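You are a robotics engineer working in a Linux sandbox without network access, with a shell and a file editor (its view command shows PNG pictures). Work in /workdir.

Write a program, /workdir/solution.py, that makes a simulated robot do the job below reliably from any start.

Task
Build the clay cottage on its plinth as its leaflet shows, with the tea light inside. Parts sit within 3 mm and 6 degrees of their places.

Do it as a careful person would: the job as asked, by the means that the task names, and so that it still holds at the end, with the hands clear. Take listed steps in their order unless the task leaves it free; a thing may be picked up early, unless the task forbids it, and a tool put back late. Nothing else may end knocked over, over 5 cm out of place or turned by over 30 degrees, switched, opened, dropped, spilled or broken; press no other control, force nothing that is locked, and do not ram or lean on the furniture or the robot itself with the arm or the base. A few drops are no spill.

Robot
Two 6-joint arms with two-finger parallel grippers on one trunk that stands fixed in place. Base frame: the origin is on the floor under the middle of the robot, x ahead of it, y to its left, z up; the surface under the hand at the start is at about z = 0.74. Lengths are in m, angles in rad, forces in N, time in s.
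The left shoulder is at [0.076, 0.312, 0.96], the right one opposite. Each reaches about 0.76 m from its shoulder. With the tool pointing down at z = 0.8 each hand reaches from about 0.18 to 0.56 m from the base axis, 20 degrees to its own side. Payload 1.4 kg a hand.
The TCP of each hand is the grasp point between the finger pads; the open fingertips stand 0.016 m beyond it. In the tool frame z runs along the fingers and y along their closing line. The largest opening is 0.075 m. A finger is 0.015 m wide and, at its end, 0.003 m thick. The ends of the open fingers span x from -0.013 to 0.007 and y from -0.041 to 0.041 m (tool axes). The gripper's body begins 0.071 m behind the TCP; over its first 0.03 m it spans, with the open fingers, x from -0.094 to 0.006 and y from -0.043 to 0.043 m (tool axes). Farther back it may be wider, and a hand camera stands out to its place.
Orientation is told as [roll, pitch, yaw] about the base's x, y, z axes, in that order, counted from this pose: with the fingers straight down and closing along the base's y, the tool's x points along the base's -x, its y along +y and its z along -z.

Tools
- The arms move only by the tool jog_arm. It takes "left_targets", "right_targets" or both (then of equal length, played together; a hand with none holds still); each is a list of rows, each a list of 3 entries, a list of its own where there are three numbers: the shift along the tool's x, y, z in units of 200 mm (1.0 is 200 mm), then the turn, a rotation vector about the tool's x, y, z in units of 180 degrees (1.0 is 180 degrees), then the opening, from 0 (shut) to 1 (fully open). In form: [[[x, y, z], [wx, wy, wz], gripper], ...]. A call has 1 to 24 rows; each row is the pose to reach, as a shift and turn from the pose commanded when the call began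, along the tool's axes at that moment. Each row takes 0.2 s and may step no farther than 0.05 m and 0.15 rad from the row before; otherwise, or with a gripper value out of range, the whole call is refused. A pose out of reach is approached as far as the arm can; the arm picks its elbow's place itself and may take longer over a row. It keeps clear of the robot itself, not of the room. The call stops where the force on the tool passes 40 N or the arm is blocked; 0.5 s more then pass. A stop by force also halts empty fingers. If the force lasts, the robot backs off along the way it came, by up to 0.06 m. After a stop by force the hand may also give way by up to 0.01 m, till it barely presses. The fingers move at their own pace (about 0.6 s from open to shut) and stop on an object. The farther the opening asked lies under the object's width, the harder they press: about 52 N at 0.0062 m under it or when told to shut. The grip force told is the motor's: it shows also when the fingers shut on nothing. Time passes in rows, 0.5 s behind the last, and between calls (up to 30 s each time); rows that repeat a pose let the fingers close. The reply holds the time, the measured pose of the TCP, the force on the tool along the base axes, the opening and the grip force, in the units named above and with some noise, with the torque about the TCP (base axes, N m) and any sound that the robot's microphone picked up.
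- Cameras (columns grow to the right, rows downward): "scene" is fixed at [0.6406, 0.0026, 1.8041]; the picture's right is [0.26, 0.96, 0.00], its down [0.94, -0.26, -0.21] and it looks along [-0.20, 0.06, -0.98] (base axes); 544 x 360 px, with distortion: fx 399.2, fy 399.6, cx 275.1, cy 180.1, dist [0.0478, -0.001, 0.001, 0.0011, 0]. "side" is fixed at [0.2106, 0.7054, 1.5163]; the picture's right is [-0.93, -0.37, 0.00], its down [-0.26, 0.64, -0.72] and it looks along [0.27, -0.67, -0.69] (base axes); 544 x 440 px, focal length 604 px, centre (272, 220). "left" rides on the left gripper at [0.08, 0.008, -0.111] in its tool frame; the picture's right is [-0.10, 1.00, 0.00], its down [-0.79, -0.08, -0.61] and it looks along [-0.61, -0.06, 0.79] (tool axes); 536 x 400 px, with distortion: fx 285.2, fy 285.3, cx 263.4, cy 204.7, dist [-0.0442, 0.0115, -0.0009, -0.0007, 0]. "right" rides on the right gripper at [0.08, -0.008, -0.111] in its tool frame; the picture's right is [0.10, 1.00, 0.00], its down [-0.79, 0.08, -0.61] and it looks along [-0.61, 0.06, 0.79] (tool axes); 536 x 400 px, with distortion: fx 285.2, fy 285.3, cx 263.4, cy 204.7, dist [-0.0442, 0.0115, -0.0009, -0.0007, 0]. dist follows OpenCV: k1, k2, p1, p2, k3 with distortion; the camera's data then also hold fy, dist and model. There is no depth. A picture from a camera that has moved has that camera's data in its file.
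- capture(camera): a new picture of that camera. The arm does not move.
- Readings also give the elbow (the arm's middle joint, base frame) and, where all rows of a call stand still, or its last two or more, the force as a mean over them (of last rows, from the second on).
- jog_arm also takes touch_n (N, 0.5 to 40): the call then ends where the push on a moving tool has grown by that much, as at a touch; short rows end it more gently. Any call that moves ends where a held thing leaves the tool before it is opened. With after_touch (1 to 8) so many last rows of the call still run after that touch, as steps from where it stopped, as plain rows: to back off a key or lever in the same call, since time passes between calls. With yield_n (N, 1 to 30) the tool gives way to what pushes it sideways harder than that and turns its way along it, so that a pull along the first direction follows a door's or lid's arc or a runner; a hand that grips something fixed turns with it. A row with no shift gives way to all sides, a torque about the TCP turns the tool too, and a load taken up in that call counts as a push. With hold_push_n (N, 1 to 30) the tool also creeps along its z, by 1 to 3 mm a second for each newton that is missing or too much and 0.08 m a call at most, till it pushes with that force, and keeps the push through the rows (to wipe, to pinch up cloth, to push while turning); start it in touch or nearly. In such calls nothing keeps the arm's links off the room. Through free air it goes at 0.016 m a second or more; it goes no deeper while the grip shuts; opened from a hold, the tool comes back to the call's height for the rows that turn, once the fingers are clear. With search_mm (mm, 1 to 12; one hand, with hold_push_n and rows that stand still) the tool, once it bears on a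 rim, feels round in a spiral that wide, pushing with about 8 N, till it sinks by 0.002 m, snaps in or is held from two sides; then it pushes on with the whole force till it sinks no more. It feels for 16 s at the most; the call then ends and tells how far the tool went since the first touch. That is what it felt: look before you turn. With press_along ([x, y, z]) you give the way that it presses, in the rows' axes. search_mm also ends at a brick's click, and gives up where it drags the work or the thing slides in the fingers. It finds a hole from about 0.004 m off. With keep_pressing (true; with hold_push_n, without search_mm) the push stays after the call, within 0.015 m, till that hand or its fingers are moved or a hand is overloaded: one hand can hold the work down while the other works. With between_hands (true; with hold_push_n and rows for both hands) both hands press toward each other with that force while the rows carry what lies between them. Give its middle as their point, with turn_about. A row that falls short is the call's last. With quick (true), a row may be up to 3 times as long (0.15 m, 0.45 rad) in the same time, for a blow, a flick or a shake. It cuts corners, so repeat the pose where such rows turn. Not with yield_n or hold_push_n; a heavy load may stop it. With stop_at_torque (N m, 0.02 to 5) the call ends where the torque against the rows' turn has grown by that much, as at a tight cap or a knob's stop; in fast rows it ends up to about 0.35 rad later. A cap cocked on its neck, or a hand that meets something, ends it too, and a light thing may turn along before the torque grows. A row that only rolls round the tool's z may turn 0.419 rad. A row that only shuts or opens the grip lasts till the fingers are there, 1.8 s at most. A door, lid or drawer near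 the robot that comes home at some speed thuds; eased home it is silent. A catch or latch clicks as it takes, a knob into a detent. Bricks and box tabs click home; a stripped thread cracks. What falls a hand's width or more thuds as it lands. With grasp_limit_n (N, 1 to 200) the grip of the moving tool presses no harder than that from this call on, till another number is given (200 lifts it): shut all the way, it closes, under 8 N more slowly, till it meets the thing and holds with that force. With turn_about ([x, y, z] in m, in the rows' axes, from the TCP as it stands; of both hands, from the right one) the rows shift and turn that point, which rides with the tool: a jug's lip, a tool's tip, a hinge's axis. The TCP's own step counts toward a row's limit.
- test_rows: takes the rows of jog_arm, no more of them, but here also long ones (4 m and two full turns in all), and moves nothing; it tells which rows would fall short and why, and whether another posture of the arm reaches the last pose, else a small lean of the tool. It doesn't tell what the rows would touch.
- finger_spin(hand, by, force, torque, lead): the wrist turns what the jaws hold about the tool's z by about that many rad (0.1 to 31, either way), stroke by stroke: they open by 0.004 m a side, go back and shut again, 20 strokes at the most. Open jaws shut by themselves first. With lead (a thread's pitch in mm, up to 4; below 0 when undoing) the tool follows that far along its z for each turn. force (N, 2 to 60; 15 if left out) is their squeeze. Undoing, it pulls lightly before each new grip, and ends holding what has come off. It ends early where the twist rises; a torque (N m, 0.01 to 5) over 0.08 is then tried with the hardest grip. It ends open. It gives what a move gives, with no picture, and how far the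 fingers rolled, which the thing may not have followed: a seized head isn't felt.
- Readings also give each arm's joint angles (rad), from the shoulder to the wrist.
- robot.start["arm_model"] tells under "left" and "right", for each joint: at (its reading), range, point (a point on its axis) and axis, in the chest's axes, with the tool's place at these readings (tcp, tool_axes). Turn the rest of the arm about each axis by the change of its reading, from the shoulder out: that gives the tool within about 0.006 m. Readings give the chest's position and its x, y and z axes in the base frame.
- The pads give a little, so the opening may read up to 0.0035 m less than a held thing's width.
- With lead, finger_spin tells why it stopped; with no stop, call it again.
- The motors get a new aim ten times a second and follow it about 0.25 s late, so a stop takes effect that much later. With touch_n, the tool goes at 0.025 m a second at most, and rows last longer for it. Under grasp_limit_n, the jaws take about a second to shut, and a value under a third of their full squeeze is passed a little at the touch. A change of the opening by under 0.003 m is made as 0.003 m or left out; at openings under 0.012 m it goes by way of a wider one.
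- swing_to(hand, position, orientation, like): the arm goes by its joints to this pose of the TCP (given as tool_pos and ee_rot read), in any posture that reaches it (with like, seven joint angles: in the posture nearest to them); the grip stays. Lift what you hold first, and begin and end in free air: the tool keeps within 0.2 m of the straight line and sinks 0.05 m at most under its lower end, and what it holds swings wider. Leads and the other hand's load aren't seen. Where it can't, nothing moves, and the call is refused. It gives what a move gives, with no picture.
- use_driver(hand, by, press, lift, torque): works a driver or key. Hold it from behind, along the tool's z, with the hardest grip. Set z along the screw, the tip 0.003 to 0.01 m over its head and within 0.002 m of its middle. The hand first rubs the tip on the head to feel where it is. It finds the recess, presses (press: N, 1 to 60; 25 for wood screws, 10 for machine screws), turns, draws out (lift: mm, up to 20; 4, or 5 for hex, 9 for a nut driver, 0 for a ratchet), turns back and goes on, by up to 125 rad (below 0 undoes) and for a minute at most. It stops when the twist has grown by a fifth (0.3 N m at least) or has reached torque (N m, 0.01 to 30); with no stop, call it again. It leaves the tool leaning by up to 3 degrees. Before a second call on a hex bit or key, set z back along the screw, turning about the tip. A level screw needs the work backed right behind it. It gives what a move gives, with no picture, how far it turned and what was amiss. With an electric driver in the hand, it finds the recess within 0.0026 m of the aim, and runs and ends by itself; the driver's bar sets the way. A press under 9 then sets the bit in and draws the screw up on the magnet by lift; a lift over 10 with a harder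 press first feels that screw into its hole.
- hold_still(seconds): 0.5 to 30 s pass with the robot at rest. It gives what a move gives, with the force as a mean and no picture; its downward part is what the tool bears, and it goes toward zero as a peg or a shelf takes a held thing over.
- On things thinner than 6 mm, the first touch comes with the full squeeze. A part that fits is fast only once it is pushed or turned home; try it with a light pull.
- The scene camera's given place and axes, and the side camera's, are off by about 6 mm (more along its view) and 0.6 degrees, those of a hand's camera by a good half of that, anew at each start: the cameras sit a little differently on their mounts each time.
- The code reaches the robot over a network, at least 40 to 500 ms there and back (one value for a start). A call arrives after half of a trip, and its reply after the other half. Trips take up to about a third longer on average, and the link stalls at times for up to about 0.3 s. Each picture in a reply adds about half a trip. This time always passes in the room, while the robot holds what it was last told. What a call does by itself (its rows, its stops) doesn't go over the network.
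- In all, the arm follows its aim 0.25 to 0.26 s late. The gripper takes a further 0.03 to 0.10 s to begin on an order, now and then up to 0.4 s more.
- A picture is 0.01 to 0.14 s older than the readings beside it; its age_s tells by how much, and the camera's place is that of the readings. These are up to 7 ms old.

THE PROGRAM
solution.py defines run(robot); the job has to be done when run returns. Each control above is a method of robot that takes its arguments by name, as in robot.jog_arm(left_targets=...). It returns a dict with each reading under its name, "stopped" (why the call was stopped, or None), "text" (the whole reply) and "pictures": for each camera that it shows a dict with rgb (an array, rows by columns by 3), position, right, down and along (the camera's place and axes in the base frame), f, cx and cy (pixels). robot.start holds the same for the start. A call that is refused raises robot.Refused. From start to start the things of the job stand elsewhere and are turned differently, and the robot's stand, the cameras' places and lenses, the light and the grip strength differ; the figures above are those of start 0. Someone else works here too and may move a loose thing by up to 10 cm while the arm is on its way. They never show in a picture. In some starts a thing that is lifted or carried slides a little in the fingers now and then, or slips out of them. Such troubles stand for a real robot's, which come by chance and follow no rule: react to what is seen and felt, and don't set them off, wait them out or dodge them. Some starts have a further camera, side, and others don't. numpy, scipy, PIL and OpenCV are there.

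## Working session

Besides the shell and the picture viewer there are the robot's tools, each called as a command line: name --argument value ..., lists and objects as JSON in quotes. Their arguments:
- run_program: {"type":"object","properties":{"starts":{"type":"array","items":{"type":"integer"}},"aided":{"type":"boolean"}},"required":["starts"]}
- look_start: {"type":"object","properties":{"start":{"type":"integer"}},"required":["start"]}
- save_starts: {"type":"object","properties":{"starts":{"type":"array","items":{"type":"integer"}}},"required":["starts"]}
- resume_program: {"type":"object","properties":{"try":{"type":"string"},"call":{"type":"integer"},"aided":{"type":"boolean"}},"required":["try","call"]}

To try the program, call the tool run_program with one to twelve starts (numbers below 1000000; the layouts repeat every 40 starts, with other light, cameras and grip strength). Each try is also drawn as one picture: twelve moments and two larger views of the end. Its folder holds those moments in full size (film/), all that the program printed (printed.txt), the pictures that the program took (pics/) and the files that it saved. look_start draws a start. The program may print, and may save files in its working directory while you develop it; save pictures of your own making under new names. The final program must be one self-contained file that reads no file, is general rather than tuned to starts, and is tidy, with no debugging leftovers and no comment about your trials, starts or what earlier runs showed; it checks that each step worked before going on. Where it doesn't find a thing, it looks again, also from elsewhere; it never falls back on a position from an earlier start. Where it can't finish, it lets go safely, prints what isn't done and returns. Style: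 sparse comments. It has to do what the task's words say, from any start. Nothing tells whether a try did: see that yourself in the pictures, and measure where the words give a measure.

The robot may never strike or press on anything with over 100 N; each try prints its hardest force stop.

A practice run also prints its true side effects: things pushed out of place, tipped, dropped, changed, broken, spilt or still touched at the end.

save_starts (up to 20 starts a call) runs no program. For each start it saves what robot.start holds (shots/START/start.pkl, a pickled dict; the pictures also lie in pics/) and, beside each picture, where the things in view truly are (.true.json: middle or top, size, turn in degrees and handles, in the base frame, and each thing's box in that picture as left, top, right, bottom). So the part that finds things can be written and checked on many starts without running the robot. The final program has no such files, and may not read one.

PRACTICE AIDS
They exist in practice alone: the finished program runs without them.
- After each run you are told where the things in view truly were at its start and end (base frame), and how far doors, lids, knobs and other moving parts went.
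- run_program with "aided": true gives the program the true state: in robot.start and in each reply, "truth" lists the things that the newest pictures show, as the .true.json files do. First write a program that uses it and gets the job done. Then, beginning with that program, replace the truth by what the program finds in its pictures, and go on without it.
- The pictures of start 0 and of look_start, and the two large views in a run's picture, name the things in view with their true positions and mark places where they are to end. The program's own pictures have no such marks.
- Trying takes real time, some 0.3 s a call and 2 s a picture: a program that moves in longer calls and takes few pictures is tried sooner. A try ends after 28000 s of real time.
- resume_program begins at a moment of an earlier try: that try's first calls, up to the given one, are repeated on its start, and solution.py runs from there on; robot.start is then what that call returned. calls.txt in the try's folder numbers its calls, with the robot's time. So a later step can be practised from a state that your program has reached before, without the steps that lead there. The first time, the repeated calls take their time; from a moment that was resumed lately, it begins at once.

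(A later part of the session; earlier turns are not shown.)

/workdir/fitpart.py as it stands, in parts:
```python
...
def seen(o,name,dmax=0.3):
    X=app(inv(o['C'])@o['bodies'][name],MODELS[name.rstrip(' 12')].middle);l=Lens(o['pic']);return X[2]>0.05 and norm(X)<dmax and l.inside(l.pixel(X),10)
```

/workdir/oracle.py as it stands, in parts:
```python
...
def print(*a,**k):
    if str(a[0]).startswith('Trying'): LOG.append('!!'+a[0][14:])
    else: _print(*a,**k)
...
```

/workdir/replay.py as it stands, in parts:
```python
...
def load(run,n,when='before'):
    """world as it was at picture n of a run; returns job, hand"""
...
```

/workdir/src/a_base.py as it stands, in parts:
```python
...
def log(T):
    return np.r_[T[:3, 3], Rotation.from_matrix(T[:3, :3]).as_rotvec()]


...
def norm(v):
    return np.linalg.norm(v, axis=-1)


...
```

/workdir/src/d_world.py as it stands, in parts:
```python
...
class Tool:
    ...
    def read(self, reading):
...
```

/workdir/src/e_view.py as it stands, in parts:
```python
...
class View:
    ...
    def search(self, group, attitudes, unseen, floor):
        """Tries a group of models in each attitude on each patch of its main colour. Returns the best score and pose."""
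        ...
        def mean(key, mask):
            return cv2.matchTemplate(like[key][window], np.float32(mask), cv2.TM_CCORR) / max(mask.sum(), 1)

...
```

```bash
cd /workdir && cat src/c_kit.py
```

```text
# ---------------------------------------------------------------- the robot and the kit

DARK, LAWN, WHITE, WOOD, TILE, BLUE, BROWN, FIR, LIME, STONE, FLAME, CREAM, CLOTH = range(13)


def gripper():
    rows = [(-68, -92, 4, 25), (-51, -92, 4, 24.5), (-47.4, -64.3, 4.18, 22.25), (-12.1, -28.55, 0.57, 7.5), (14.3, -5.75, -0.11, 2.79)]
    model = Model()
    for s in 1, -1:
        model.loft([(box(far, 6.05, s * (inner + 37.5), s * (outer + 37.5)), z) for z, far, inner, outer in rows], DARK)
    model.prism(box(-94, 6, -36, 36), -100, -60, DARK).done(2)
    model.skin = model.skin[(model.skin[:, 2] > -0.03) | (np.arange(len(model.skin)) % 3 == 0)]
    return model


@functools.lru_cache(maxsize=None)
def gripper_at(opening):
    """The fingers at an opening, which is given in tenths of a millimetre."""
    model = copy.copy(GRIPPER)
    shift = (FULL_OPENING - opening * MM / 10) / 2
    for name in 'verts', 'points', 'skin':
        points = getattr(GRIPPER, name).copy()
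        points[:, 1] -= np.sign(points[:, 1]) * (np.abs(points[:, 1]) > 0.037) * shift
        setattr(model, name, points)
    sides = [np.sign(GRIPPER.verts[solid, 1].sum().round(6)) for solid in GRIPPER.solids]
    model.hulls = [planes + np.outer(planes[:, 1], (0, 0, 0, side * shift)) for planes, side in zip(GRIPPER.hulls, sides)]
    return model


def blocks(*sides, model=None):
    model = model or Model()
    for x0, x1, y0, y1, z0, z1 in sides:
        model.prism(box(x0, x1, y0, y1), z0, z1, DARK)
    return model.done(100, 14)


def plinth():
    pockets = [(slot(0, 12, 76.8, 74), 8, slot(0, 12, 59.2, 56.4), [(circle(0, 12, 19.6, 32), 5)]),
               (slot(-16.5, -39.5, 7.8, 22.8), 8), (slot(66, -38, 52.8, 7.8), 8),
               (circle(-80, 34, 4.4, 14), 8), (circle(80, 27, 4.4, 14), 8)]
    model = Model().prism(rounded(108, 68, 40, 6), -14, 0, LAWN, pockets=pockets)
    for x, y in (4, -40.3), (9, -56.3):
        model.prism(circle(x, y, 8.25, 20, 0.73), -0.1, 0.15, WHITE)
    return model.done(2.5, 12)


def board(hx, hy, sockets):
    return Model().prism(rounded(hx, hy, 6, 3), -14.5, 0, WOOD, pockets=[(socket, 9) for socket in sockets]).done(3, 12)


def panes(z, size, bar):
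    return [slot(a * (size + bar) / 2, z + b * (size + bar) / 2, size, size) for a in (-1, 1) for b in (-1, 1)]


def gable(holes):
    outline = mirrored([(38, 0), (38, 45), (46, 48), (52.4, 56), (47.6, 59.3), (44.3, 55), (0, 86)])
    return Model().plate(outline, 8, WHITE, holes).done()


def fence():
    top = [(x + dx, z) for x in (22, 11, 0, -11, -22) for dx, z in [(4, 24.7), (4, 30), (0, 34), (-4, 30), (-4, 24.7)]]
    return Model().plate([(-26, 0), (26, 0)] + top, 7, BROWN, [slot(x, 16, 3, 9) for x in (-16.5, -5.5, 5.5, 16.5)]).done()


def roof():
    model = Model().prism(box(-24.2, 24.2, -44, 44), 1, 8.2, TILE).prism(box(-17, 13, -26, 26), 0, 1, TILE)
    return model.plate([(-15.1, 8.2), (11.8, 8.2), (3.8, 22.4)], 20, WHITE).done()


def ridge():
    model = Model().prism(rounded(11, 44, 2.5, 2), 9, 21.2, TILE, pockets=[(circle(0, 0, 3.3, 14), 8)])
    return model.prism(box(-2.9, 2.9, -26.4, 26.4), 0, 9, TILE).done()


def on_peg(radius, length, mat):
    return Model().lathe([(radius - 1, 0), (radius, 1.2), (radius, length)], mat, 12)


GRIPPER = gripper()
WRIST = blocks((-96, 7, -48, 48, -100, -66), (-100, -8, -40, 40, -210, -100), (-8, 76, -14, 14, -128, -110),
               model=Model().plate([(69, -117), (88, -104), (99, -118), (82, -133)], 50, DARK))
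LIMBS = {1: blocks((-40, 40, -45, 45, -40, 300)), 2: blocks((-95, 30, -40, 40, -35, 270)), 3: blocks((-35, 35, -42, 42, -35, 100))}
STAND = blocks((-100, 130, -420, 420, 800, 900), (0, 120, 240, 360, 900, 1030), (0, 120, -360, -240, 900, 1030))
# The room that the robot keeps free round its beam, its shoulders and its mast.
TRUNK = blocks((-100, 172, -445, 445, 795, 865), (-100, 130, 260, 345, 800, 1020), (-100, 130, -345, -260, 800, 1020), (-100, 50, -60, 60, 800, 1500))

MODELS = {
    'plinth': plinth(),
    'slotted board': board(98, 73, [slot(52 * a, y, length, 9.4) for a in (-1, 1) for y, length in [(55, 79), (0, 59)]]
                           + [slot(-52, -55, 55, 8.4), slot(52, -55, 25, 8.4)]),
    'peg board': board(95, 50, [slot(-66.7, 0, 8.4, 56), circle(-19.5, 0, 3.6, 12), circle(25, 0, 4.5, 12), circle(70, 0, 4.5, 12)]),
    'tea light': Model().lathe([(19, 0), (19, 16.5)], CREAM, 32).lathe([(1.5, 16.5), (4.3, 25.4), (0.6, 35.6)], FLAME, 10).done(),
    'doorway gable': gable([[(-10.3, 10), (10.3, 10)] + arc(0, 38.9, 10.3, 0, 180, 8), circle(0, 64.8, 5.5, 14)]),
    'window gable': gable(panes(40.3, 11.8, 3)),
    'wall': Model().plate(box(-28, 28, 0, 55), 8, WHITE, panes(32.5, 10, 2.5)).done(),
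    'fence': fence(),
    'door': Model().plate([(-11, 0), (11, 0)] + arc(0, 34, 11, 0, 180, 10), 7, BLUE, [circle(0, 34, 3.4, 12)]).done(),
    'roof': roof(),
    'ridge': ridge(),
    'chimney': on_peg(3.1, 8.2, STONE).lathe([(8.6, 8.2), (8.6, 27)], STONE).lathe([(9.5, 27), (9.5, 32)], TILE, holes=[circle(0, 0, 5.1)]).done(),
    'poplar': on_peg(4, 16, BROWN).lathe([(6.9, 16), (11.9, 23), (12.4, 46), (8.9, 62), (3, 72)], FIR).done(),
    'round tree': on_peg(4, 13.7, BROWN).lathe([(7.5, 13.7), (15.3, 19.6), (16.4, 27), (15.4, 35.9), (6.9, 44)], LIME, 24).done(),
}

# Where the boards hold their parts.
STORE = {
    'slotted board': {'doorway gable': spot(-52, 55, -9), 'window gable': spot(52, 55, -9), 'wall 1': spot(-52, 0, -9),
                      'wall 2': spot(52, 0, -9), 'fence': spot(-52, -55, -9), 'door': spot(52, -55, -9)},
    'peg board': {'ridge': spot(-66.6, 0, -9), 'chimney': spot(-19.5, 0, -8), 'poplar': spot(25, 0, -10.5), 'round tree': spot(70, 0, -10)},
}

# The leaflet's steps, with each part's possible places on the plinth.
SLOPE = spot(0, 0, 78) @ pose(R=ry(35 * DEG)) @ spot(29.8, 0, -1)
ON_RIDGE = spot(0, 0, 13)
PLACES = {
    'tea light': [spot(0, 12, -5)],
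    'doorway gable': [spot(0, -20.6, -8)],
    'window gable': [spot(0, 44.6, -8)],
    'wall': [spot(x, 12, -8, 90) for x in (-34, 34)],
    'fence': [spot(66, -38, -8)],
    'door': [spot(-16.5, -39.5, -8, 90)],
    'roof': [spot(0, 12, 0, yaw) @ SLOPE for yaw in (0, 180)],
    'ridge': [spot(0, 12, 71.8)],
    'chimney': [spot(0, 12, 71.8) @ ON_RIDGE],
    'poplar': [spot(-80, 34, -8)],
    'round tree': [spot(80, 27, -8)],
}
STEPS = [('tea light',), ('doorway gable', 'window gable'), ('wall 1', 'wall 2'), ('fence', 'door'),
         ('roof 1', 'roof 2'), ('ridge',), ('chimney',), ('poplar', 'round tree')]
PARTS = [name for step in STEPS for name in step]
PLATES = 'doorway gable', 'window gable', 'wall', 'fence', 'door'
TREES = 'poplar', 'round tree'
ROUND = 'tea light', 'chimney', *TREES
```

```bash
cd /workdir && cat errs.py | head -n 30; cat > t.py <<'E'
import pickle,numpy as np
S=pickle.load(open('runs/038_start192/log.pkl','rb'))
for e in S[-8:]:
    for x in e['truth']:
        if x['name'] in('cottage plinth','roof ridge','chimney'): print(e['n'],{k:v for k,v in x.items() if k not in('box','boxes')})
E
python3 t.py | cut -c1-260
```

```text
# errs.py RUNS : looks after which a part's believed centre (rel. plinth) is off the truth, or was moved much
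exec(open('/workdir/replay.py').read())
np.set_printoptions(precision=1,suppress=True,linewidth=200)
TN={'wall':'side wall','door':'clay door','fence':'clay fence','roof':'roof half','ridge':'roof ridge','poplar':'poplar tree','tea light':'battery tea light'}
def poses(st):
    fr={k.rstrip('0123456789') if not k.startswith(('wall','roof')) else k[:6]:v for k,v in st['frames'].items()}
    def T(n):
        if n is None: return np.eye(4)
        if n.startswith('tool'): return st['tools'][n=='tool-1']['T']
        p,l=fr[n];P=T(p);return None if l is None or P is None else P@l
    return fr,T
def err(st,name,truth,pl):
    fr,T=poses(st);P,B=T(name),T('plinth');kind=name.rstrip(' 12')
    t=[x for x in truth if x['name']==TN.get(kind,kind)]
    if P is None or B is None or not t: return None
    V=MODELS[kind].verts;c=app(P,(V.min(0)+V.max(0))/2);t=min(t,key=lambda x:norm(x['centre']-c))
    return P[:3,:3].T@B[:3,:3]@(B[:3,:3].T@(c-app(B,(0,0,-0.007)))-rz(pl['yaw']*DEG).T@(np.array(t['centre'])-pl['centre']))*1e3
if __name__=='__main__':
  for d in sorted(sum([glob.glob('/workdir/runs/'+a+'*') for a in sys.argv[1:]],[])):
    S=pickle.load(open(d+'/log.pkl','rb'));pl=None
    for e in S:
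        pl=next((x for x in e['truth'] or [] if x['name']=='cottage plinth'),pl)
        for h in e['after']['hands']:
            if h[1] and pl:
                a,b=poses(e['before'])[0][h[1]][1],poses(e['after'])[0][h[1]][1];m=log(inv(a)@b)*[1e3,1e3,1e3,57,57,57]
                if norm(m[:3])>2.6 or norm(m[3:])>3: print(d[-11:],e['n'],h[1],'own' if poses(e['after'])[0][h[1]][0]=='tool%d'%SIGN[e['side']] else 'other',m,'err',err(e['before'],h[1],e['truth'],pl),err(e['after'],h[1],e['truth'],pl))
312 {'name': 'cottage plinth', 'centre': [0.464, 0.013, 0.747], 'size': [0.215, 0.136, 0.014], 'yaw': -90.0, 'tilt': 0, 'foot_top_z': [0.74, 0.754]}
312 {'name': 'roof ridge', 'centre': [0.474, 0.012, 0.836], 'size': [0.022, 0.088, 0.021], 'yaw': -91.0, 'tilt': 0, 'foot_top_z': [0.826, 0.847]}
312 {'name': 'chimney', 'centre': [0.474, 0.012, 0.855], 'size': [0.019, 0.019, 0.032], 'yaw': 168.0, 'tilt': 0, 'foot_top_z': [0.839, 0.871]}
313 {'name': 'cottage plinth', 'centre': [0.464, 0.013, 0.747], 'size': [0.215, 0.136, 0.014], 'yaw': -90.0, 'tilt': 0, 'foot_top_z': [0.74, 0.754]}
313 {'name': 'roof ridge', 'centre': [0.474, 0.012, 0.836], 'size': [0.022, 0.088, 0.021], 'yaw': -91.0, 'tilt': 0, 'foot_top_z': [0.826, 0.847]}
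313 {'name': 'chimney', 'centre': [0.474, 0.012, 0.855], 'size': [0.019, 0.019, 0.032], 'yaw': 168.0, 'tilt': 0, 'foot_top_z': [0.839, 0.871]}
314 {'name': 'cottage plinth', 'centre': [0.464, 0.013, 0.747], 'size': [0.215, 0.136, 0.014], 'yaw': -90.0, 'tilt': 0, 'foot_top_z': [0.74, 0.754]}
314 {'name': 'roof ridge', 'centre': [0.474, 0.012, 0.836], 'size': [0.022, 0.088, 0.021], 'yaw': -91.0, 'tilt': 0, 'foot_top_z': [0.826, 0.847]}
314 {'name': 'chimney', 'centre': [0.474, 0.012, 0.855], 'size': [0.019, 0.019, 0.032], 'yaw': 168.0, 'tilt': 0, 'foot_top_z': [0.839, 0.871]}
315 {'name': 'cottage plinth', 'centre': [0.464, 0.013, 0.747], 'size': [0.215, 0.136, 0.014], 'yaw': -90.0, 'tilt': 0, 'foot_top_z': [0.74, 0.754]}
315 {'name': 'roof ridge', 'centre': [0.473, 0.012, 0.836], 'size': [0.022, 0.088, 0.021], 'yaw': -91.0, 'tilt': 0, 'foot_top_z': [0.826, 0.847]}
315 {'name': 'chimney', 'centre': [0.473, 0.011, 0.855], 'size': [0.019, 0.019, 0.032], 'yaw': 168.0, 'tilt': 0, 'foot_top_z': [0.839, 0.871]}
316 {'name': 'cottage plinth', 'centre': [0.464, 0.013, 0.747], 'size': [0.215, 0.136, 0.014], 'yaw': -90.0, 'tilt': 0, 'foot_top_z': [0.74, 0.754]}
316 {'name': 'roof ridge', 'centre': [0.473, 0.012, 0.836], 'size': [0.022, 0.088, 0.021], 'yaw': -91.0, 'tilt': 0, 'foot_top_z': [0.826, 0.847]}
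316 {'name': 'chimney', 'centre': [0.473, 0.011, 0.855], 'size': [0.019, 0.019, 0.032], 'yaw': 168.0, 'tilt': 0, 'foot_top_z': [0.839, 0.871]}
317 {'name': 'cottage plinth', 'centre': [0.464, 0.013, 0.747], 'size': [0.215, 0.136, 0.014], 'yaw': -90.0, 'tilt': 0, 'foot_top_z': [0.74, 0.754]}
317 {'name': 'roof ridge', 'centre': [0.473, 0.012, 0.836], 'size': [0.022, 0.088, 0.021], 'yaw': -91.0, 'tilt': 0, 'foot_top_z': [0.826, 0.847]}
317 {'name': 'chimney', 'centre': [0.473, 0.011, 0.855], 'size': [0.019, 0.019, 0.032], 'yaw': 168.0, 'tilt': 0, 'foot_top_z': [0.839, 0.871]}
318 {'name': 'cottage plinth', 'centre': [0.464, 0.013, 0.747], 'size': [0.215, 0.136, 0.014], 'yaw': -90.0, 'tilt': 0, 'foot_top_z': [0.74, 0.754]}
318 {'name': 'roof ridge', 'centre': [0.473, 0.012, 0.836], 'size': [0.022, 0.088, 0.021], 'yaw': -91.0, 'tilt': 0, 'foot_top_z': [0.826, 0.847]}
318 {'name': 'chimney', 'centre': [0.473, 0.011, 0.855], 'size': [0.019, 0.019, 0.032], 'yaw': 168.0, 'tilt': 0, 'foot_top_z': [0.839, 0.871]}
319 {'name': 'cottage plinth', 'centre': [0.464, 0.013, 0.747], 'size': [0.215, 0.136, 0.014], 'yaw': -90.0, 'tilt': 0, 'foot_top_z': [0.74, 0.754]}
319 {'name': 'roof ridge', 'centre': [0.473, 0.012, 0.836], 'size': [0.022, 0.088, 0.021], 'yaw': -91.0, 'tilt': 0, 'foot_top_z': [0.826, 0.847]}
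319 {'name': 'chimney', 'centre': [0.473, 0.011, 0.855], 'size': [0.019, 0.019, 0.032], 'yaw': 168.0, 'tilt': 0, 'foot_top_z': [0.839, 0.871]}
```

```bash
cd /workdir && for s in 192 167; do echo == $s; awk '/GRASP ridge/{f=1} f' runs/038_start$s/log.txt | cut -c1-170 | awk '/GRASP poplar|GRASP round/{exit} {print}' | grep -v "^ *[0-9]* *#.* to\[" | head -n 70; done
```

```text
== 192
1272 GRASP ridge left cost 1.2 pitch 15 [ 354. -134.  746.] take [-0. -2. 25.]
1313   SHUT rid [1.  0.8 1.9] [-0.   0.4  1.3]
1313   gripped 21.1 of 22.0
1317   #233 L  lag[ 0.2  1.  -5.1] PL:376/0.88/0.99 rid:130/0.90/1.00
1317 PLACE ridge in hand [-0.1 -1.5 -2.9 -0.3 0.2 -0.2] pitch 14
1320   #234 R at[-0.5 1.0 57.0 -0.1 -0.2 0.1] 
1320   #235 L at[-1.5 2.1 57.2 -0.1 -0.0 0.4] lag[ 0.7 -0.3  0.2] PL:133/0.92/1.00 rid:105/0.87/1.00
1330   #236 R at[-1.5 2.1 57.4 -0.1 0.0 0.4]  PL:358/0.95/1.00 rid:111/0.91/1.00
1333   #237 R at[0.7 0.6 22.3 -0.1 0.0 0.1]  PL:359/0.96/1.00 rid:171/0.94/1.00
1333   #238 L at[2.3 0.1 22.8 -0.0 -0.0 0.0]  PL:136/0.94/0.99 rid:101/0.83/0.99
1333 INSERT ridge 12
1335   #239 R at[0.5 -0.8 10.3 -0.1 -0.0 -0.1]  PL:357/0.97/1.00 r2:106/0.44/1.00 rid:175/0.80/1.00
1335   #240 L at[1.5 -1.1 10.6 0.0 -0.0 0.1]  PL:165/0.84/0.98 rid:99/0.84/1.00
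1342   #241 R at[0.5 -1.2 -0.4 0.1 0.1 0.0]  PL:353/0.98/1.00 rid:171/0.92/1.00
1342   #242 L at[0.8 -1.1 -0.3 0.3 0.1 0.2]  PL:180/0.82/0.97 rid:86/0.81/1.00
1342   FEEL rid 0/1/0 (1.5 -1.1 10.6 t-0.0 l-0.0) (0.8 -1.4 2.9 t0.0 l0.1) (0.1 -1.5 -1.1 t0.1 l0.0) seen (0.8 -1.1 -0.3 t0.1 l-0.3) pl 0.0
1342 IN rid 12 1
1346   OPEN rid [ 0.2 -0.2  0.4] [0.6 0.9 2.7]
1348   #243 R at[0.8 -1.5 -0.5 0.1 0.2 0.1]  PL:357/0.95/1.00 rid:235/0.94/1.00
1348   #244 L at[0.9 -1.5 -0.4 0.2 0.1 0.1]  PL:126/0.96/1.00 rid:91/0.87/1.00
1348 DONE ridge [0.9 -1.5 -0.4 0.2 0.1 0.1] True
1348 REVIEW
1359   #245 L at[1.0 -1.8 -0.3 0.1 -0.2 0.1]  PL:312/0.97/1.00 rid:243/0.94/1.00
1373   #246 R at[1.1 -1.8 -0.3 0.1 -0.1 0.1]  PL:175/0.97/1.00 rid:243/0.96/1.00
1381   #247 R at[1.0 -1.9 -0.3 0.2 0.0 0.0]  PL:169/0.84/0.99 rid:235/0.96/1.00
1395   #248 L at[1.1 -1.8 -0.3 0.2 -0.0 0.1]  PL:385/0.90/0.99 rid:151/0.98/1.00
1395   final tea light [-0.4 0.5 0.6 -0.3 0.2 0.0]
1395   final doorway gable [-0.3 -0.1 -0.3 -0.6 -0.0 0.0]
1395   final window gable [0.3 -0.2 -0.1 -0.4 -0.1 0.1]
1395   final wall 1 [-0.1 -0.3 -0.6 -0.4 -0.1 0.0]
1395   final wall 2 [-0.0 -0.4 -0.7 -0.2 -0.0 -0.1]
1395   final fence [0.4 -0.3 -0.4 -0.6 -0.1 1.2]
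1395   final door [0.4 -0.1 -0.8 -0.4 -0.5 0.3]
1395   final roof 1 [0.2 1.3 -0.0 0.0 -0.1 0.2]
1395   final roof 2 [0.1 -0.0 -0.5 -0.3 1.0 -0.0]
1395   final ridge [1.1 -1.8 -0.3 0.2 -0.0 0.1]
1395   final chimney [193.6 -111.2 -92.2 0.3 -0.2 -4.2]
1395   final poplar [318.2 -136.8 -1.7 0.0 0.1 -4.2]
1395   final round tree [203.1 -133.1 -1.5 -0.4 0.0 -4.2]
1395 LOCATE ridge True
1400   #249 L at[1.0 -1.8 -0.2 0.2 -0.0 0.1]  PL:178/0.99/1.00 rid:245/0.90/1.00
1400   found ridge [461.  11. 826.] -90
1400 STRAIGHTEN ridge [1.0 -1.8 -0.2 0.2 -0.0 0.1]
1400 GRASP ridge left cost 1.5 pitch 15 [461.  11. 826.] take [-0. -2. 25.]
1406   #250 L at[1.1 -1.9 -0.3 0.2 -0.0 0.1] lag[-0.7 -2.5  3.4] PL:137/0.92/0.99 rid:95/0.89/1.00
1408   #251 L at[1.2 -1.9 -0.3 0.2 -0.0 0.1] lag[ 0.  -1.8  2.7] PL:138/0.92/0.99 rid:94/0.89/1.00
1410   #252 L at[1.2 -1.8 -0.3 0.3 -0.0 0.1] lag[-0.5 -1.2 -0.4] PL:157/0.90/0.98 rid:97/0.84/1.00
1412   #253 L at[1.3 -1.8 -0.3 0.3 -0.0 0.1] lag[ 0.3 -0.6  0.8] PL:206/0.80/0.98 rid:110/0.87/1.00
1414   #254 L at[1.3 -1.8 -0.3 0.2 -0.0 0.2] lag[-0.9  0.  -4.8] PL:199/0.83/0.97 rid:108/0.88/1.00
1416   SHUT rid [0.3 0.3 0. ] [-1.5  0.1  0.3]
1416   gripped 21.1 of 22.0
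1424   OPEN rid [ 0.3 -0.4  0.2] [ 0.1 -0.2  0.7]
1426 LOCATE ridge True
1426   #255 L at[0.6 -1.2 -0.3 0.4 -0.0 -0.2]  PL:135/0.96/0.99 rid:97/0.91/1.00
1426   found ridge [462.  11. 825.] -91
1426   straightened True [0.6 -1.2 -0.3 0.4 -0.0 -0.2]
1439   #256 L   PL:454/0.87/1.00 PB:135/0.99/1.00 chi:63/0.79/0.81
1439 GRASP chimney right cost 0.7 pitch 23 [ 349. -181.  747.] take [ 3. -0. 31.]
1456   SHUT chi [-0.8  1.4  1. ] [-0.  -0.3  0.5]
1456   gripped 17.9 of 18.5
1460   #261 R  lag[-0.2 -0.3 -4.2] PL:353/0.90/1.00 chi:93/0.64/0.97 MOVED chi[-1.3 -1.6 -0.1 -2.4 1.2 0.0]
1460 PLACE chimney in hand [0.5 -1.6 -1.2 -2.4 1.3 0.0] pitch 22
1470   #262 L at[-0.6 -0.9 40.1 -0.3 0.8 -0.2]  PL:458/0.91/1.00 chi:39/0.74/1.00
1470   #263 R at[-1.2 -0.7 39.7 -1.0 0.6 -0.1] lag[2.7 0.2 3.5] PL:113/0.95/1.00 rid:123/0.52/1.00 chi:94/0.66/0.97
1474   #264 L at[2.0 2.1 17.1 0.1 -0.3 -0.2]  PL:459/0.93/1.00 chi:31/0.87/0.99
1474   #265 R at[2.7 1.6 17.1 -0.2 -0.4 -0.1] lag[-0.1 -1.2 -5.1] PL:123/0.94/0.98 chi:95/0.75/0.96
1474 INSERT chimney 11
1478   #266 L at[1.4 -1.6 15.0 -0.6 0.2 -0.0]  PL:460/0.92/1.00 chi:35/0.76/0.98
1478   #267 R at[0.7 -0.6 13.9 -0.6 0.0 -0.1] lag[ 1.3  0.2 -0.3] PL:125/0.92/0.98 chi:95/0.76/0.96
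1485   #268 L at[1.4 1.6 -0.0 0.1 0.5 -0.3]  PL:460/0.92/1.00 chi:27/0.91/1.00
== 167
1374 GRASP ridge right cost 1.1 pitch 0 [ 428. -244.  745.] take [ 0.  0. 26.]
1390   SHUT rid [0.2 0.9 0.4] [0. 0. 0.]
1390   gripped 21.0 of 22.0
1394   #237 R  lag[-1.6 -1.1 -2.6] PL:286/0.91/1.00 rid:127/0.94/0.99
1394 PLACE ridge in hand [0.0 -0.1 0.1 -0.0 0.2 -0.1] pitch 0
1398   #238 L at[1.1 -1.5 59.6 0.0 -0.1 -0.1]  PL:274/0.98/1.00 rid:182/0.93/0.99
1398   #239 R at[1.4 -1.9 59.5 0.1 -0.3 0.1] lag[-1.1 -2.   1.5] PL:370/0.93/1.00 rid:95/0.80/0.91
1402   #240 L at[0.2 -0.5 23.3 0.1 -0.2 -0.1]  PL:274/0.98/1.00 rid:174/0.94/0.99
1402   #241 R at[0.8 -1.0 23.1 0.0 -0.4 0.0] lag[ 0.7 -0.7  4.1] PL:365/0.92/1.00 rid:95/0.79/0.91
1402 INSERT ridge 12
1404   #242 L at[0.3 -0.8 12.2 -0.2 -0.0 0.2]  PL:272/0.98/1.00 r1:113/0.52/1.00 rid:174/0.75/0.99
1404   #243 R at[0.5 -1.3 12.1 -0.2 -0.1 0.4] lag[ 0.2 -0.2  4.1] PL:359/0.93/1.00 rid:83/0.81/0.93
1411   #244 L at[-0.3 -0.9 0.4 -0.1 0.1 0.1]  PL:272/0.97/1.00 rid:152/0.69/0.99
1411   #245 R at[0.2 -0.8 -0.0 0.1 -0.0 0.1] lag[-0.8 -0.6  1.3] PL:355/0.94/1.00 rid:80/0.80/0.94
1411   FEEL rid 0/1/0 (0.5 -1.3 12.1 t-0.1 l0.2) (0.5 0.8 4.4 t0.0 l-0.2) (0.1 0.1 -0.3 t-0.0 l0.0) seen (0.2 -0.8 -0.0 t-0.0 l-0.1) pl 0.0
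1411 IN rid 12 1
1414   OPEN rid [ 0.1  0.6 -0.2] [ 0.  -0.4  0.1]
1417   #246 L at[0.1 -1.2 -0.4 -0.1 -0.0 0.4]  PL:273/0.98/1.00 rid:240/0.80/1.00
1417   #247 R at[0.5 -1.3 -0.6 0.1 0.0 0.3] lag[-0.6 -0.3  0.6] PL:364/0.95/1.00 rid:71/0.94/1.00
1417 DONE ridge [0.5 -1.3 -0.6 0.1 0.0 0.3] True
1417 REVIEW
1426   #248 R at[0.3 -0.9 -0.5 -0.1 0.0 0.4]  PL:241/0.77/1.00 rid:236/0.97/1.00
1443   #249 R at[0.5 -1.0 -0.5 -0.1 -0.1 0.2]  PL:296/0.96/1.00 rid:238/0.87/1.00
1464   #250 L at[0.5 -1.2 -0.4 -0.1 -0.2 0.3]  PL:238/0.93/0.99 rid:240/0.92/1.00
1482   #251 R at[0.5 -1.3 -0.3 -0.1 -0.2 0.3]  PL:244/0.91/1.00 rid:237/0.97/1.00
1482   final tea light [-0.8 -0.2 0.5 -1.0 -0.9 0.0]
1482   final doorway gable [-0.1 0.0 -0.0 0.0 0.0 0.0]
1482   final window gable [-0.0 0.0 0.0 0.6 0.1 -0.2]
1482   final wall 1 [-0.6 -0.5 -0.9 -0.6 0.1 0.2]
1482   final wall 2 [-0.2 -0.1 -0.9 -0.2 -0.0 0.2]
1482   final fence [-0.4 -0.4 -0.6 -0.2 0.1 -0.2]
1482   final door [0.1 -0.3 -0.8 -0.7 0.2 4.5]
1482   final roof 1 [0.0 -0.1 -0.2 -0.5 0.0 0.1]
1482   final roof 2 [0.2 -1.1 -0.1 -0.1 -0.0 0.2]
1482   final ridge [0.5 -1.3 -0.3 -0.1 -0.2 0.3]
1482   final chimney [265.6 3.6 -92.0 0.0 -0.3 -5.3]
1482   final poplar [227.7 -7.2 -1.8 0.1 -0.3 -5.3]
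1482   final round tree [424.9 36.7 -1.5 -0.2 -0.3 -5.3]
1482 LOCATE door True
1504   #252 L at[0.2 -0.4 -0.8 -0.7 0.1 4.2]  PL:220/0.94/1.00 door:83/0.87/0.99
1504   found door [426. -18. 744.] -144
1518   #253 L   PL:397/0.93/1.00 PB:103/1.00/1.00 chi:66/0.74/1.00
1518 GRASP chimney right cost 0.4 pitch 7 [ 433. -290.  746.] take [ 1. -0. 32.]
1534   SHUT chi [-0.2  0.6 -0.1] [ 0.2  0.1 -0. ]
1534   gripped 17.8 of 18.5
1538   #258 R  lag[-2.2 -1.  -2.4] PL:78/0.92/1.00 w1:100/0.47/0.70 chi:80/0.89/0.96 MOVED chi[-1.3 0.9 0.1 1.5 0.9 -0.0]
1538 PLACE chimney in hand [-1.1 0.9 -0.4 1.5 0.8 -0.0] pitch 7
1549   #259 L at[1.0 -1.0 40.0 0.2 -0.3 0.1] 
1549   #260 R at[2.6 -1.2 40.3 0.8 -0.9 0.4] lag[-1.  -1.2  1.7] PL:152/0.84/1.00 chi:77/0.91/0.99
1564   #261 L at[2.8 -1.1 40.5 0.9 -0.9 0.4]  PL:431/0.93/1.00 chi:54/0.90/0.98
1566   #262 L at[1.2 -1.8 21.6 -0.1 -0.4 0.4]  PL:431/0.94/1.00 chi:56/0.87/0.97
1566   #263 R at[1.8 -2.5 21.3 0.3 -0.7 0.6]  PL:140/0.92/0.99 chi:79/0.97/0.99
1566 INSERT chimney 11
1569   #264 L at[1.2 -1.4 10.7 0.0 -0.4 0.5]  PL:431/0.95/1.00 chi:56/0.74/0.95
1569   #265 R at[3.0 -1.8 10.4 0.2 -0.7 0.5]  PL:122/0.84/1.00 chi:79/0.98/0.99
1574   #266 L at[1.2 -1.2 0.3 -0.1 -0.6 0.1]  PL:431/0.97/0.99 chi:45/0.85/0.97
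1574   #267 R at[1.6 -1.5 -0.0 0.1 -0.4 0.1]  PL:106/0.89/1.00 chi:80/0.97/0.99
1574   FEEL chi 180/1/0 (-2.0 0.7 10.7 t0.6 l0.3) (-0.0 -0.8 2.5 t0.3 l0.1) (0.2 -0.7 0.1 t-0.1 l0.1) seen (-0.4 0.3 0.3 t0.3 l0.2) pl 0.1
1574 IN chi 11 1
1578   OPEN chi [-0.2  0.8  0.2] [-0.3 -0.4 -0.1]
1581   #268 L at[1.2 -1.3 -0.3 0.1 -0.0 0.1]  PL:430/0.92/1.00 chi:127/0.94/0.96
1581   #269 R at[1.5 -1.4 -0.4 0.1 0.1 0.1]  PL:184/0.85/1.00 chi:112/0.92/0.96
1581 DONE chimney [1.5 -1.4 -0.4 0.1 0.1 0.1] True
1581   #270 L   PL:428/0.91/1.00 PB:169/0.93/1.00 pop:88/0.82/0.90
```

```bash
cd /workdir && for d in runs/03[3-8]_start*; do [ -f $d/log.txt ] && grep -hE "STRAIGHTEN|straightened" $d/log.txt | paste - - | sed "s|^|${d:5} |" | sed 's/STRAIGHTEN//; s/straightened//' | cut -c1-170; done; cat > t.py <<'E'
import glob,re,numpy as np
np.set_printoptions(precision=1,suppress=True,linewidth=200)
for name in 'ridge','roof':
  rows=[]
  for d in sorted(glob.glob('runs/03[3-58]_start*')):
    L=open(d+'/log.txt').read()
    done=re.findall(r'DONE (%s ?\d?) \[(.*?)\] True'%name,L);fin=re.findall(r'final (%s ?\d?) \[(.*?)\]'%name,L)
    for n in {a for a,b in done}:
        a=np.array([b for x,b in done if x==n][-1].split(),float);b=np.array([b for x,b in fin if x==n][-1].split(),float)
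        if np.abs(b[:3]).max()<6: rows.append([a[0],a[1],b[0],b[1],np.linalg.norm(b[:3])])
  rows=np.array(rows);print(name,len(rows),'rms',np.sqrt((rows**2).mean(0)),'final sorted',np.sort(rows[:,4])[-14:])
E
python3 t.py
```

```text
035_start122 1444  roof 1 [0.5 2.5 -0.5 0.1 0.4 0.0]	1480    True [0.5 -0.3 -0.7 -0.3 0.3 -0.0]
035_start126  801  roof 2 [-0.2 -2.9 -0.6 -0.1 -0.2 0.1]	 833    True [-0.0 1.5 -0.0 -0.2 -0.2 -0.1]
035_start140 1091  roof 1 [0.2 2.3 -0.1 -0.0 0.7 0.3]	1119    True [1.4 1.7 -0.9 0.3 0.5 0.4]
035_start140 1119  roof 1 [1.7 1.8 -1.0 0.4 0.5 0.4]	1146    True [0.2 2.8 -0.2 0.2 0.6 0.2]
035_start140 1146  roof 1 [0.2 2.8 -0.3 0.2 0.9 0.2]	1165    True [0.2 1.4 -0.3 -0.0 0.2 -0.0]
035_start140 1524  ridge [0.7 2.2 -0.2 0.2 -0.5 0.1]	1563    True [0.6 0.5 -0.1 0.0 -0.1 -0.0]
035_start155 1629  ridge [0.1 2.3 -0.3 0.3 -0.0 -0.0]	1668    True [0.7 1.1 -1.0 -0.8 -0.0 -0.4]
038_start163 1801  roof 2 [0.5 -2.4 -0.4 -0.0 1.1 -0.3]	1826    True [0.4 -0.7 -0.1 0.2 0.1 0.1]
038_start165  774  window gable [1.4 1.4 -1.8 0.0 -0.9 -0.3]	 795    True [-0.1 -0.1 -0.0 -0.4 -0.0 -0.1]
038_start165 1386  roof 1 [0.5 2.7 -0.6 0.1 0.2 0.4]	1437    True [0.8 2.7 -0.8 0.0 0.5 0.1]
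038_start165 1437  roof 1 [0.8 2.8 -1.0 0.1 0.7 0.2]	1491    True [0.6 1.7 -1.5 0.4 -0.2 -0.1]
038_start177 1231  roof 1 [-0.2 -2.4 -0.1 -0.4 0.8 -0.4]	1249    True [-0.1 -1.2 -0.2 -0.2 0.8 -0.2]
038_start179  969  roof 2 [0.1 2.3 -0.0 0.2 1.2 -0.0]	1004    True [0.8 2.1 -0.4 -0.0 0.5 -0.1]
038_start179 1004  roof 2 [0.8 2.1 -0.5 -0.1 0.5 -0.1]	1037    True [0.6 2.6 -0.4 0.1 0.7 0.0]
038_start179 1039  roof 2 [0.8 2.7 -0.5 0.2 0.7 0.0]	1058    True [1.1 -1.2 -0.6 -0.2 0.7 -0.2]
038_start184 1075  roof 2 [0.2 -2.1 0.2 0.0 1.0 -0.3]	1092    True [0.3 -1.1 0.0 -0.2 0.5 -0.0]
038_start192 1400  ridge [1.0 -1.8 -0.2 0.2 -0.0 0.1]	1426    True [0.6 -1.2 -0.3 0.4 -0.0 -0.2]
038_start192 1502  roof 1 [0.6 2.4 -0.6 0.0 -0.6 -0.1]	1523    True [0.9 2.5 -0.4 0.2 -0.9 -0.1]
038_start192 1691  roof 1 [0.9 2.8 -0.8 -0.1 -1.1 -0.3]	1717    True [0.3 1.7 -1.6 0.3 -0.5 0.0]
038_start199 1087  ridge [0.5 2.2 -0.4 -0.0 -0.2 -0.2]	1120    True [-0.5 0.2 -0.1 -0.2 -0.1 -0.1]
ridge 22 rms [0.6 1.  0.6 1.1 1.3] final sorted [1.1 1.1 1.2 1.2 1.3 1.3 1.3 1.4 1.4 1.6 1.6 1.8 1.9 2.6]
roof 43 rms [0.3 1.1 0.3 0.8 0.9] final sorted [1.1 1.1 1.2 1.2 1.2 1.3 1.3 1.4 1.5 1.5 1.6 1.6 1.6 1.6]
```

```bash
cd /workdir && cat > t.py <<'E'
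import glob,re,numpy as np
for d in sorted(glob.glob('runs/03[58]_start*')):
    L=open(d+'/log.txt').read().splitlines();out=[];cur=None;pit=''
    for i,l in enumerate(L):
        if m:=re.search(r'GRASP (roof \d|ridge) (\w+).*pitch (-?\d+).*take \[(.*)\]',l): tk=np.array(m[4].split(),float);pit='%s%s%s'%(m[2][0],m[3],'D' if tk[2]>19 else 'e')
        if m:=re.search(r'PLACE (roof \d|ridge)',l): cur=m[1];k=0
        if cur and 'FEEL' in l: k+=1;seen=re.findall(r'at\[(.*?)\]',L[i-1])
        if cur and (m:=re.search(r'DONE (roof \d|ridge) \[(.*?)\]',l)):
            if seen and abs(float(m[2].split()[2]))<5: out.append('| %s %s x%d in %s done %s'%(cur[::5],pit,k,seen[0].split()[1],m[2].split()[1]))
            cur=None
        if m:=re.search(r'final (roof \d|ridge) \[(.*?)\]',l):
            v=m[2].split()
            if abs(float(v[2]))<3: out.append(('F:' if m[1]=='roof 1' else '')+v[1])
        if 'STRAIGHTEN r' in l: out.append('STR')
        if 'DONE chimney' in l: out.append('|chi')
    print(d[14:],*out)
E
python3 t.py
```

```text
121 | r2 r15e x1 in -0.3 done -0.4 | r1 l-8D x2 in -0.2 done -0.2 F:-0.2 -0.3 | r r15D x1 in 0.5 done 0.7 F:-0.3 -0.0 0.9 |chi F:-0.2 -0.1 -0.4
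122 | r1 l44D x1 in 1.5 done 2.0 | r2 r22D x1 in -0.3 done -0.9 F:1.9 -1.0 | r r7D x1 in -0.0 done 0.3 F:2.5 -1.3 0.3 STR |chi F:1.2 -1.0 -1.1
126 | r2 r-7D x1 in -1.2 done -2.9 STR | r1 l-8D x1 in -0.4 done -0.5 F:-0.6 1.4 | r l8D x1 in 0.8 done 0.6 F:-0.8 1.7 0.7 |chi F:-0.8 1.6 0.9
129 | r1 r53e x1 in 0.1 done -0.9 | r2 l36D x1 in -0.4 done -0.3 F:-0.5 -0.3 | r r15D x1 in -1.0 done 0.1 F:-1.0 -0.2 0.4 |chi F:-0.0 0.1 -1.0
130 | r2 r52D x1 in -0.2 done -0.1 | r1 r8D x1 in 1.2 done 1.3 F:1.1 0.1 | r r15D x1 in -0.3 done -0.1 F:0.6 0.9 0.3 |chi F:0.7 0.3 -0.3
134 | r1 l37D x2 in -0.8 done -0.1 | r2 r14D x2 in 0.7 done -1.1 F:0.1 -1.0 | r r7D x1 in 0.3 done 0.7 F:0.3 -1.2 0.6 |chi F:0.3 -1.2 0.4
140 | r1 r16D x2 in 1.5 done 2.1 | r2 r23e x1 in 0.8 done 0.7 STR STR STR F:1.4 1.5 | r r7D x2 in 1.5 done 2.0 F:2.0 0.8 2.0 |chi STR |chi F:1.4 0.5 0.9
144 | r1 r0D x2 in -1.2 done -1.3 | r2 r31D x1 in -0.3 done -0.4 F:-1.1 -0.3 | r l7D x1 in -0.2 done -0.3 F:-1.2 -0.4 -0.2 |chi F:-1.3 -0.3 0.1
151 | r1 r29D x1 in -1.0 done -1.2 | r2 r37e x2 in -0.9 done -1.5 F:-1.1 -1.4 | r l7D x1 in 0.8 done 0.5 F:-1.2 -0.6 0.6 |chi F:-0.9 -1.5 1.1
155 | r2 l-6D x1 in -0.3 done -0.7 | r1 r37D x1 in -0.2 done -0.2 F:-0.2 -1.0 | r r7D x1 in 1.1 done 1.9 F:0.6 -1.5 2.3 STR |chi F:0.3 -0.5 -0.2
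156 | r1 r-24D x2 in -0.6 done 0.1 | r2 r37D x2 in -0.2 done -1.1 F:0.1 -1.1 | r r-1D x2 in -1.2 done -0.4 F:-0.0 -0.8 -0.2 |chi F:0.2 -1.1 0.5
159 | r2 r52e x2 in -0.2 done 0.1
163 | r1 r30D x1 in 1.3 done 0.9 | r2 l0D x1 in -1.2 done -1.7 F:0.7 -0.8 | r r14D x1 in 0.9 done 1.2 F:1.3 -1.9 1.4 |chi STR F:1.1 -0.5 -0.6
165 | r2 l1D x1 in -0.9 done -0.1 | r1 r38D x1 in 1.5 done 1.6 F:1.9 -0.2 | r r7D x1 in -0.8 done -0.7 F:2.4 -0.5 -0.7 |chi STR STR F:0.7 -0.3 -1.0
167 | r1 r7D x1 in -0.3 done 0.0 | r2 r30D x1 in -1.2 done -1.1 F:0.4 -1.7 | r r0D x1 in -0.8 done -1.3 F:-0.1 -1.1 -1.3 |chi F:0.3 -1.5 -1.5
169 | r2 r53e x1 in 1.5 done 0.6 | r1 l37D x1 in 0.1 done 0.2 F:0.3 0.8 | r r15D x1 in -0.2 done -0.3 F:-0.0 0.6 -0.1 |chi F:0.5 0.6 -1.4
173
175 | r1 r37D x2 in 0.7 done 0.6 | r2 r6D x1 in -0.0 done 0.2 F:0.4 0.2 | r r7D x1 in 0.3 done 0.0 F:-0.1 0.5 0.1 |chi F:0.2 0.3 -1.2
177 | r2 r30D x1 in -0.8 done -0.5 | r1 r29D x1 in -1.4 done -1.7 F:-2.3 0.6 STR | r r15D x1 in -1.2 done -1.1 F:-1.4 0.8 -1.2 |chi F:-1.4 1.0 -1.5
179 | r1 r-7D x1 in -0.4 done -1.2 | r2 r52D x3 in 1.0 done 1.8 F:-1.7 2.4 STR STR STR | r r15D x1 in -1.2 done -1.0 F:-1.6 -0.9 -1.0 |chi F:-1.6 -0.5 -0.0
184 | r1 r1D x2 in 1.2 done 1.5 | r2 l37D x1 in -1.2 done -2.0 F:1.6 -2.1 STR | r r-1D x1 in 0.5 done 0.1 F:1.5 -0.9 0.2 |chi F:1.4 -0.9 0.8
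192 | r1 r1D x1 in 0.9 done 1.7 | r2 r45e x2 in 0.4 done 0.2 F:1.6 -0.1 | r l15D x1 in -1.1 done -1.5 F:1.3 -0.0 -1.8 STR |chi STR STR F:1.1 0.0 -2.6
199 | r1 r0D x1 in -0.9 done -0.9 | r2 r53D x2 in -1.0 done -0.4 F:-0.8 -0.3 | r r7D x1 in 0.9 done 2.0 F:-1.3 0.1 2.2 STR |chi F:-0.2 -0.4 1.8
308 | r1 r22D x1 in 0.9 done 0.7 | r2 r30e x1 in 1.1 done 0.4 F:0.3 0.4 | r r7D x1 in -0.1 done 0.4 F:0.8 0.1 0.3 |chi F:0.8 0.1 -0.3
```

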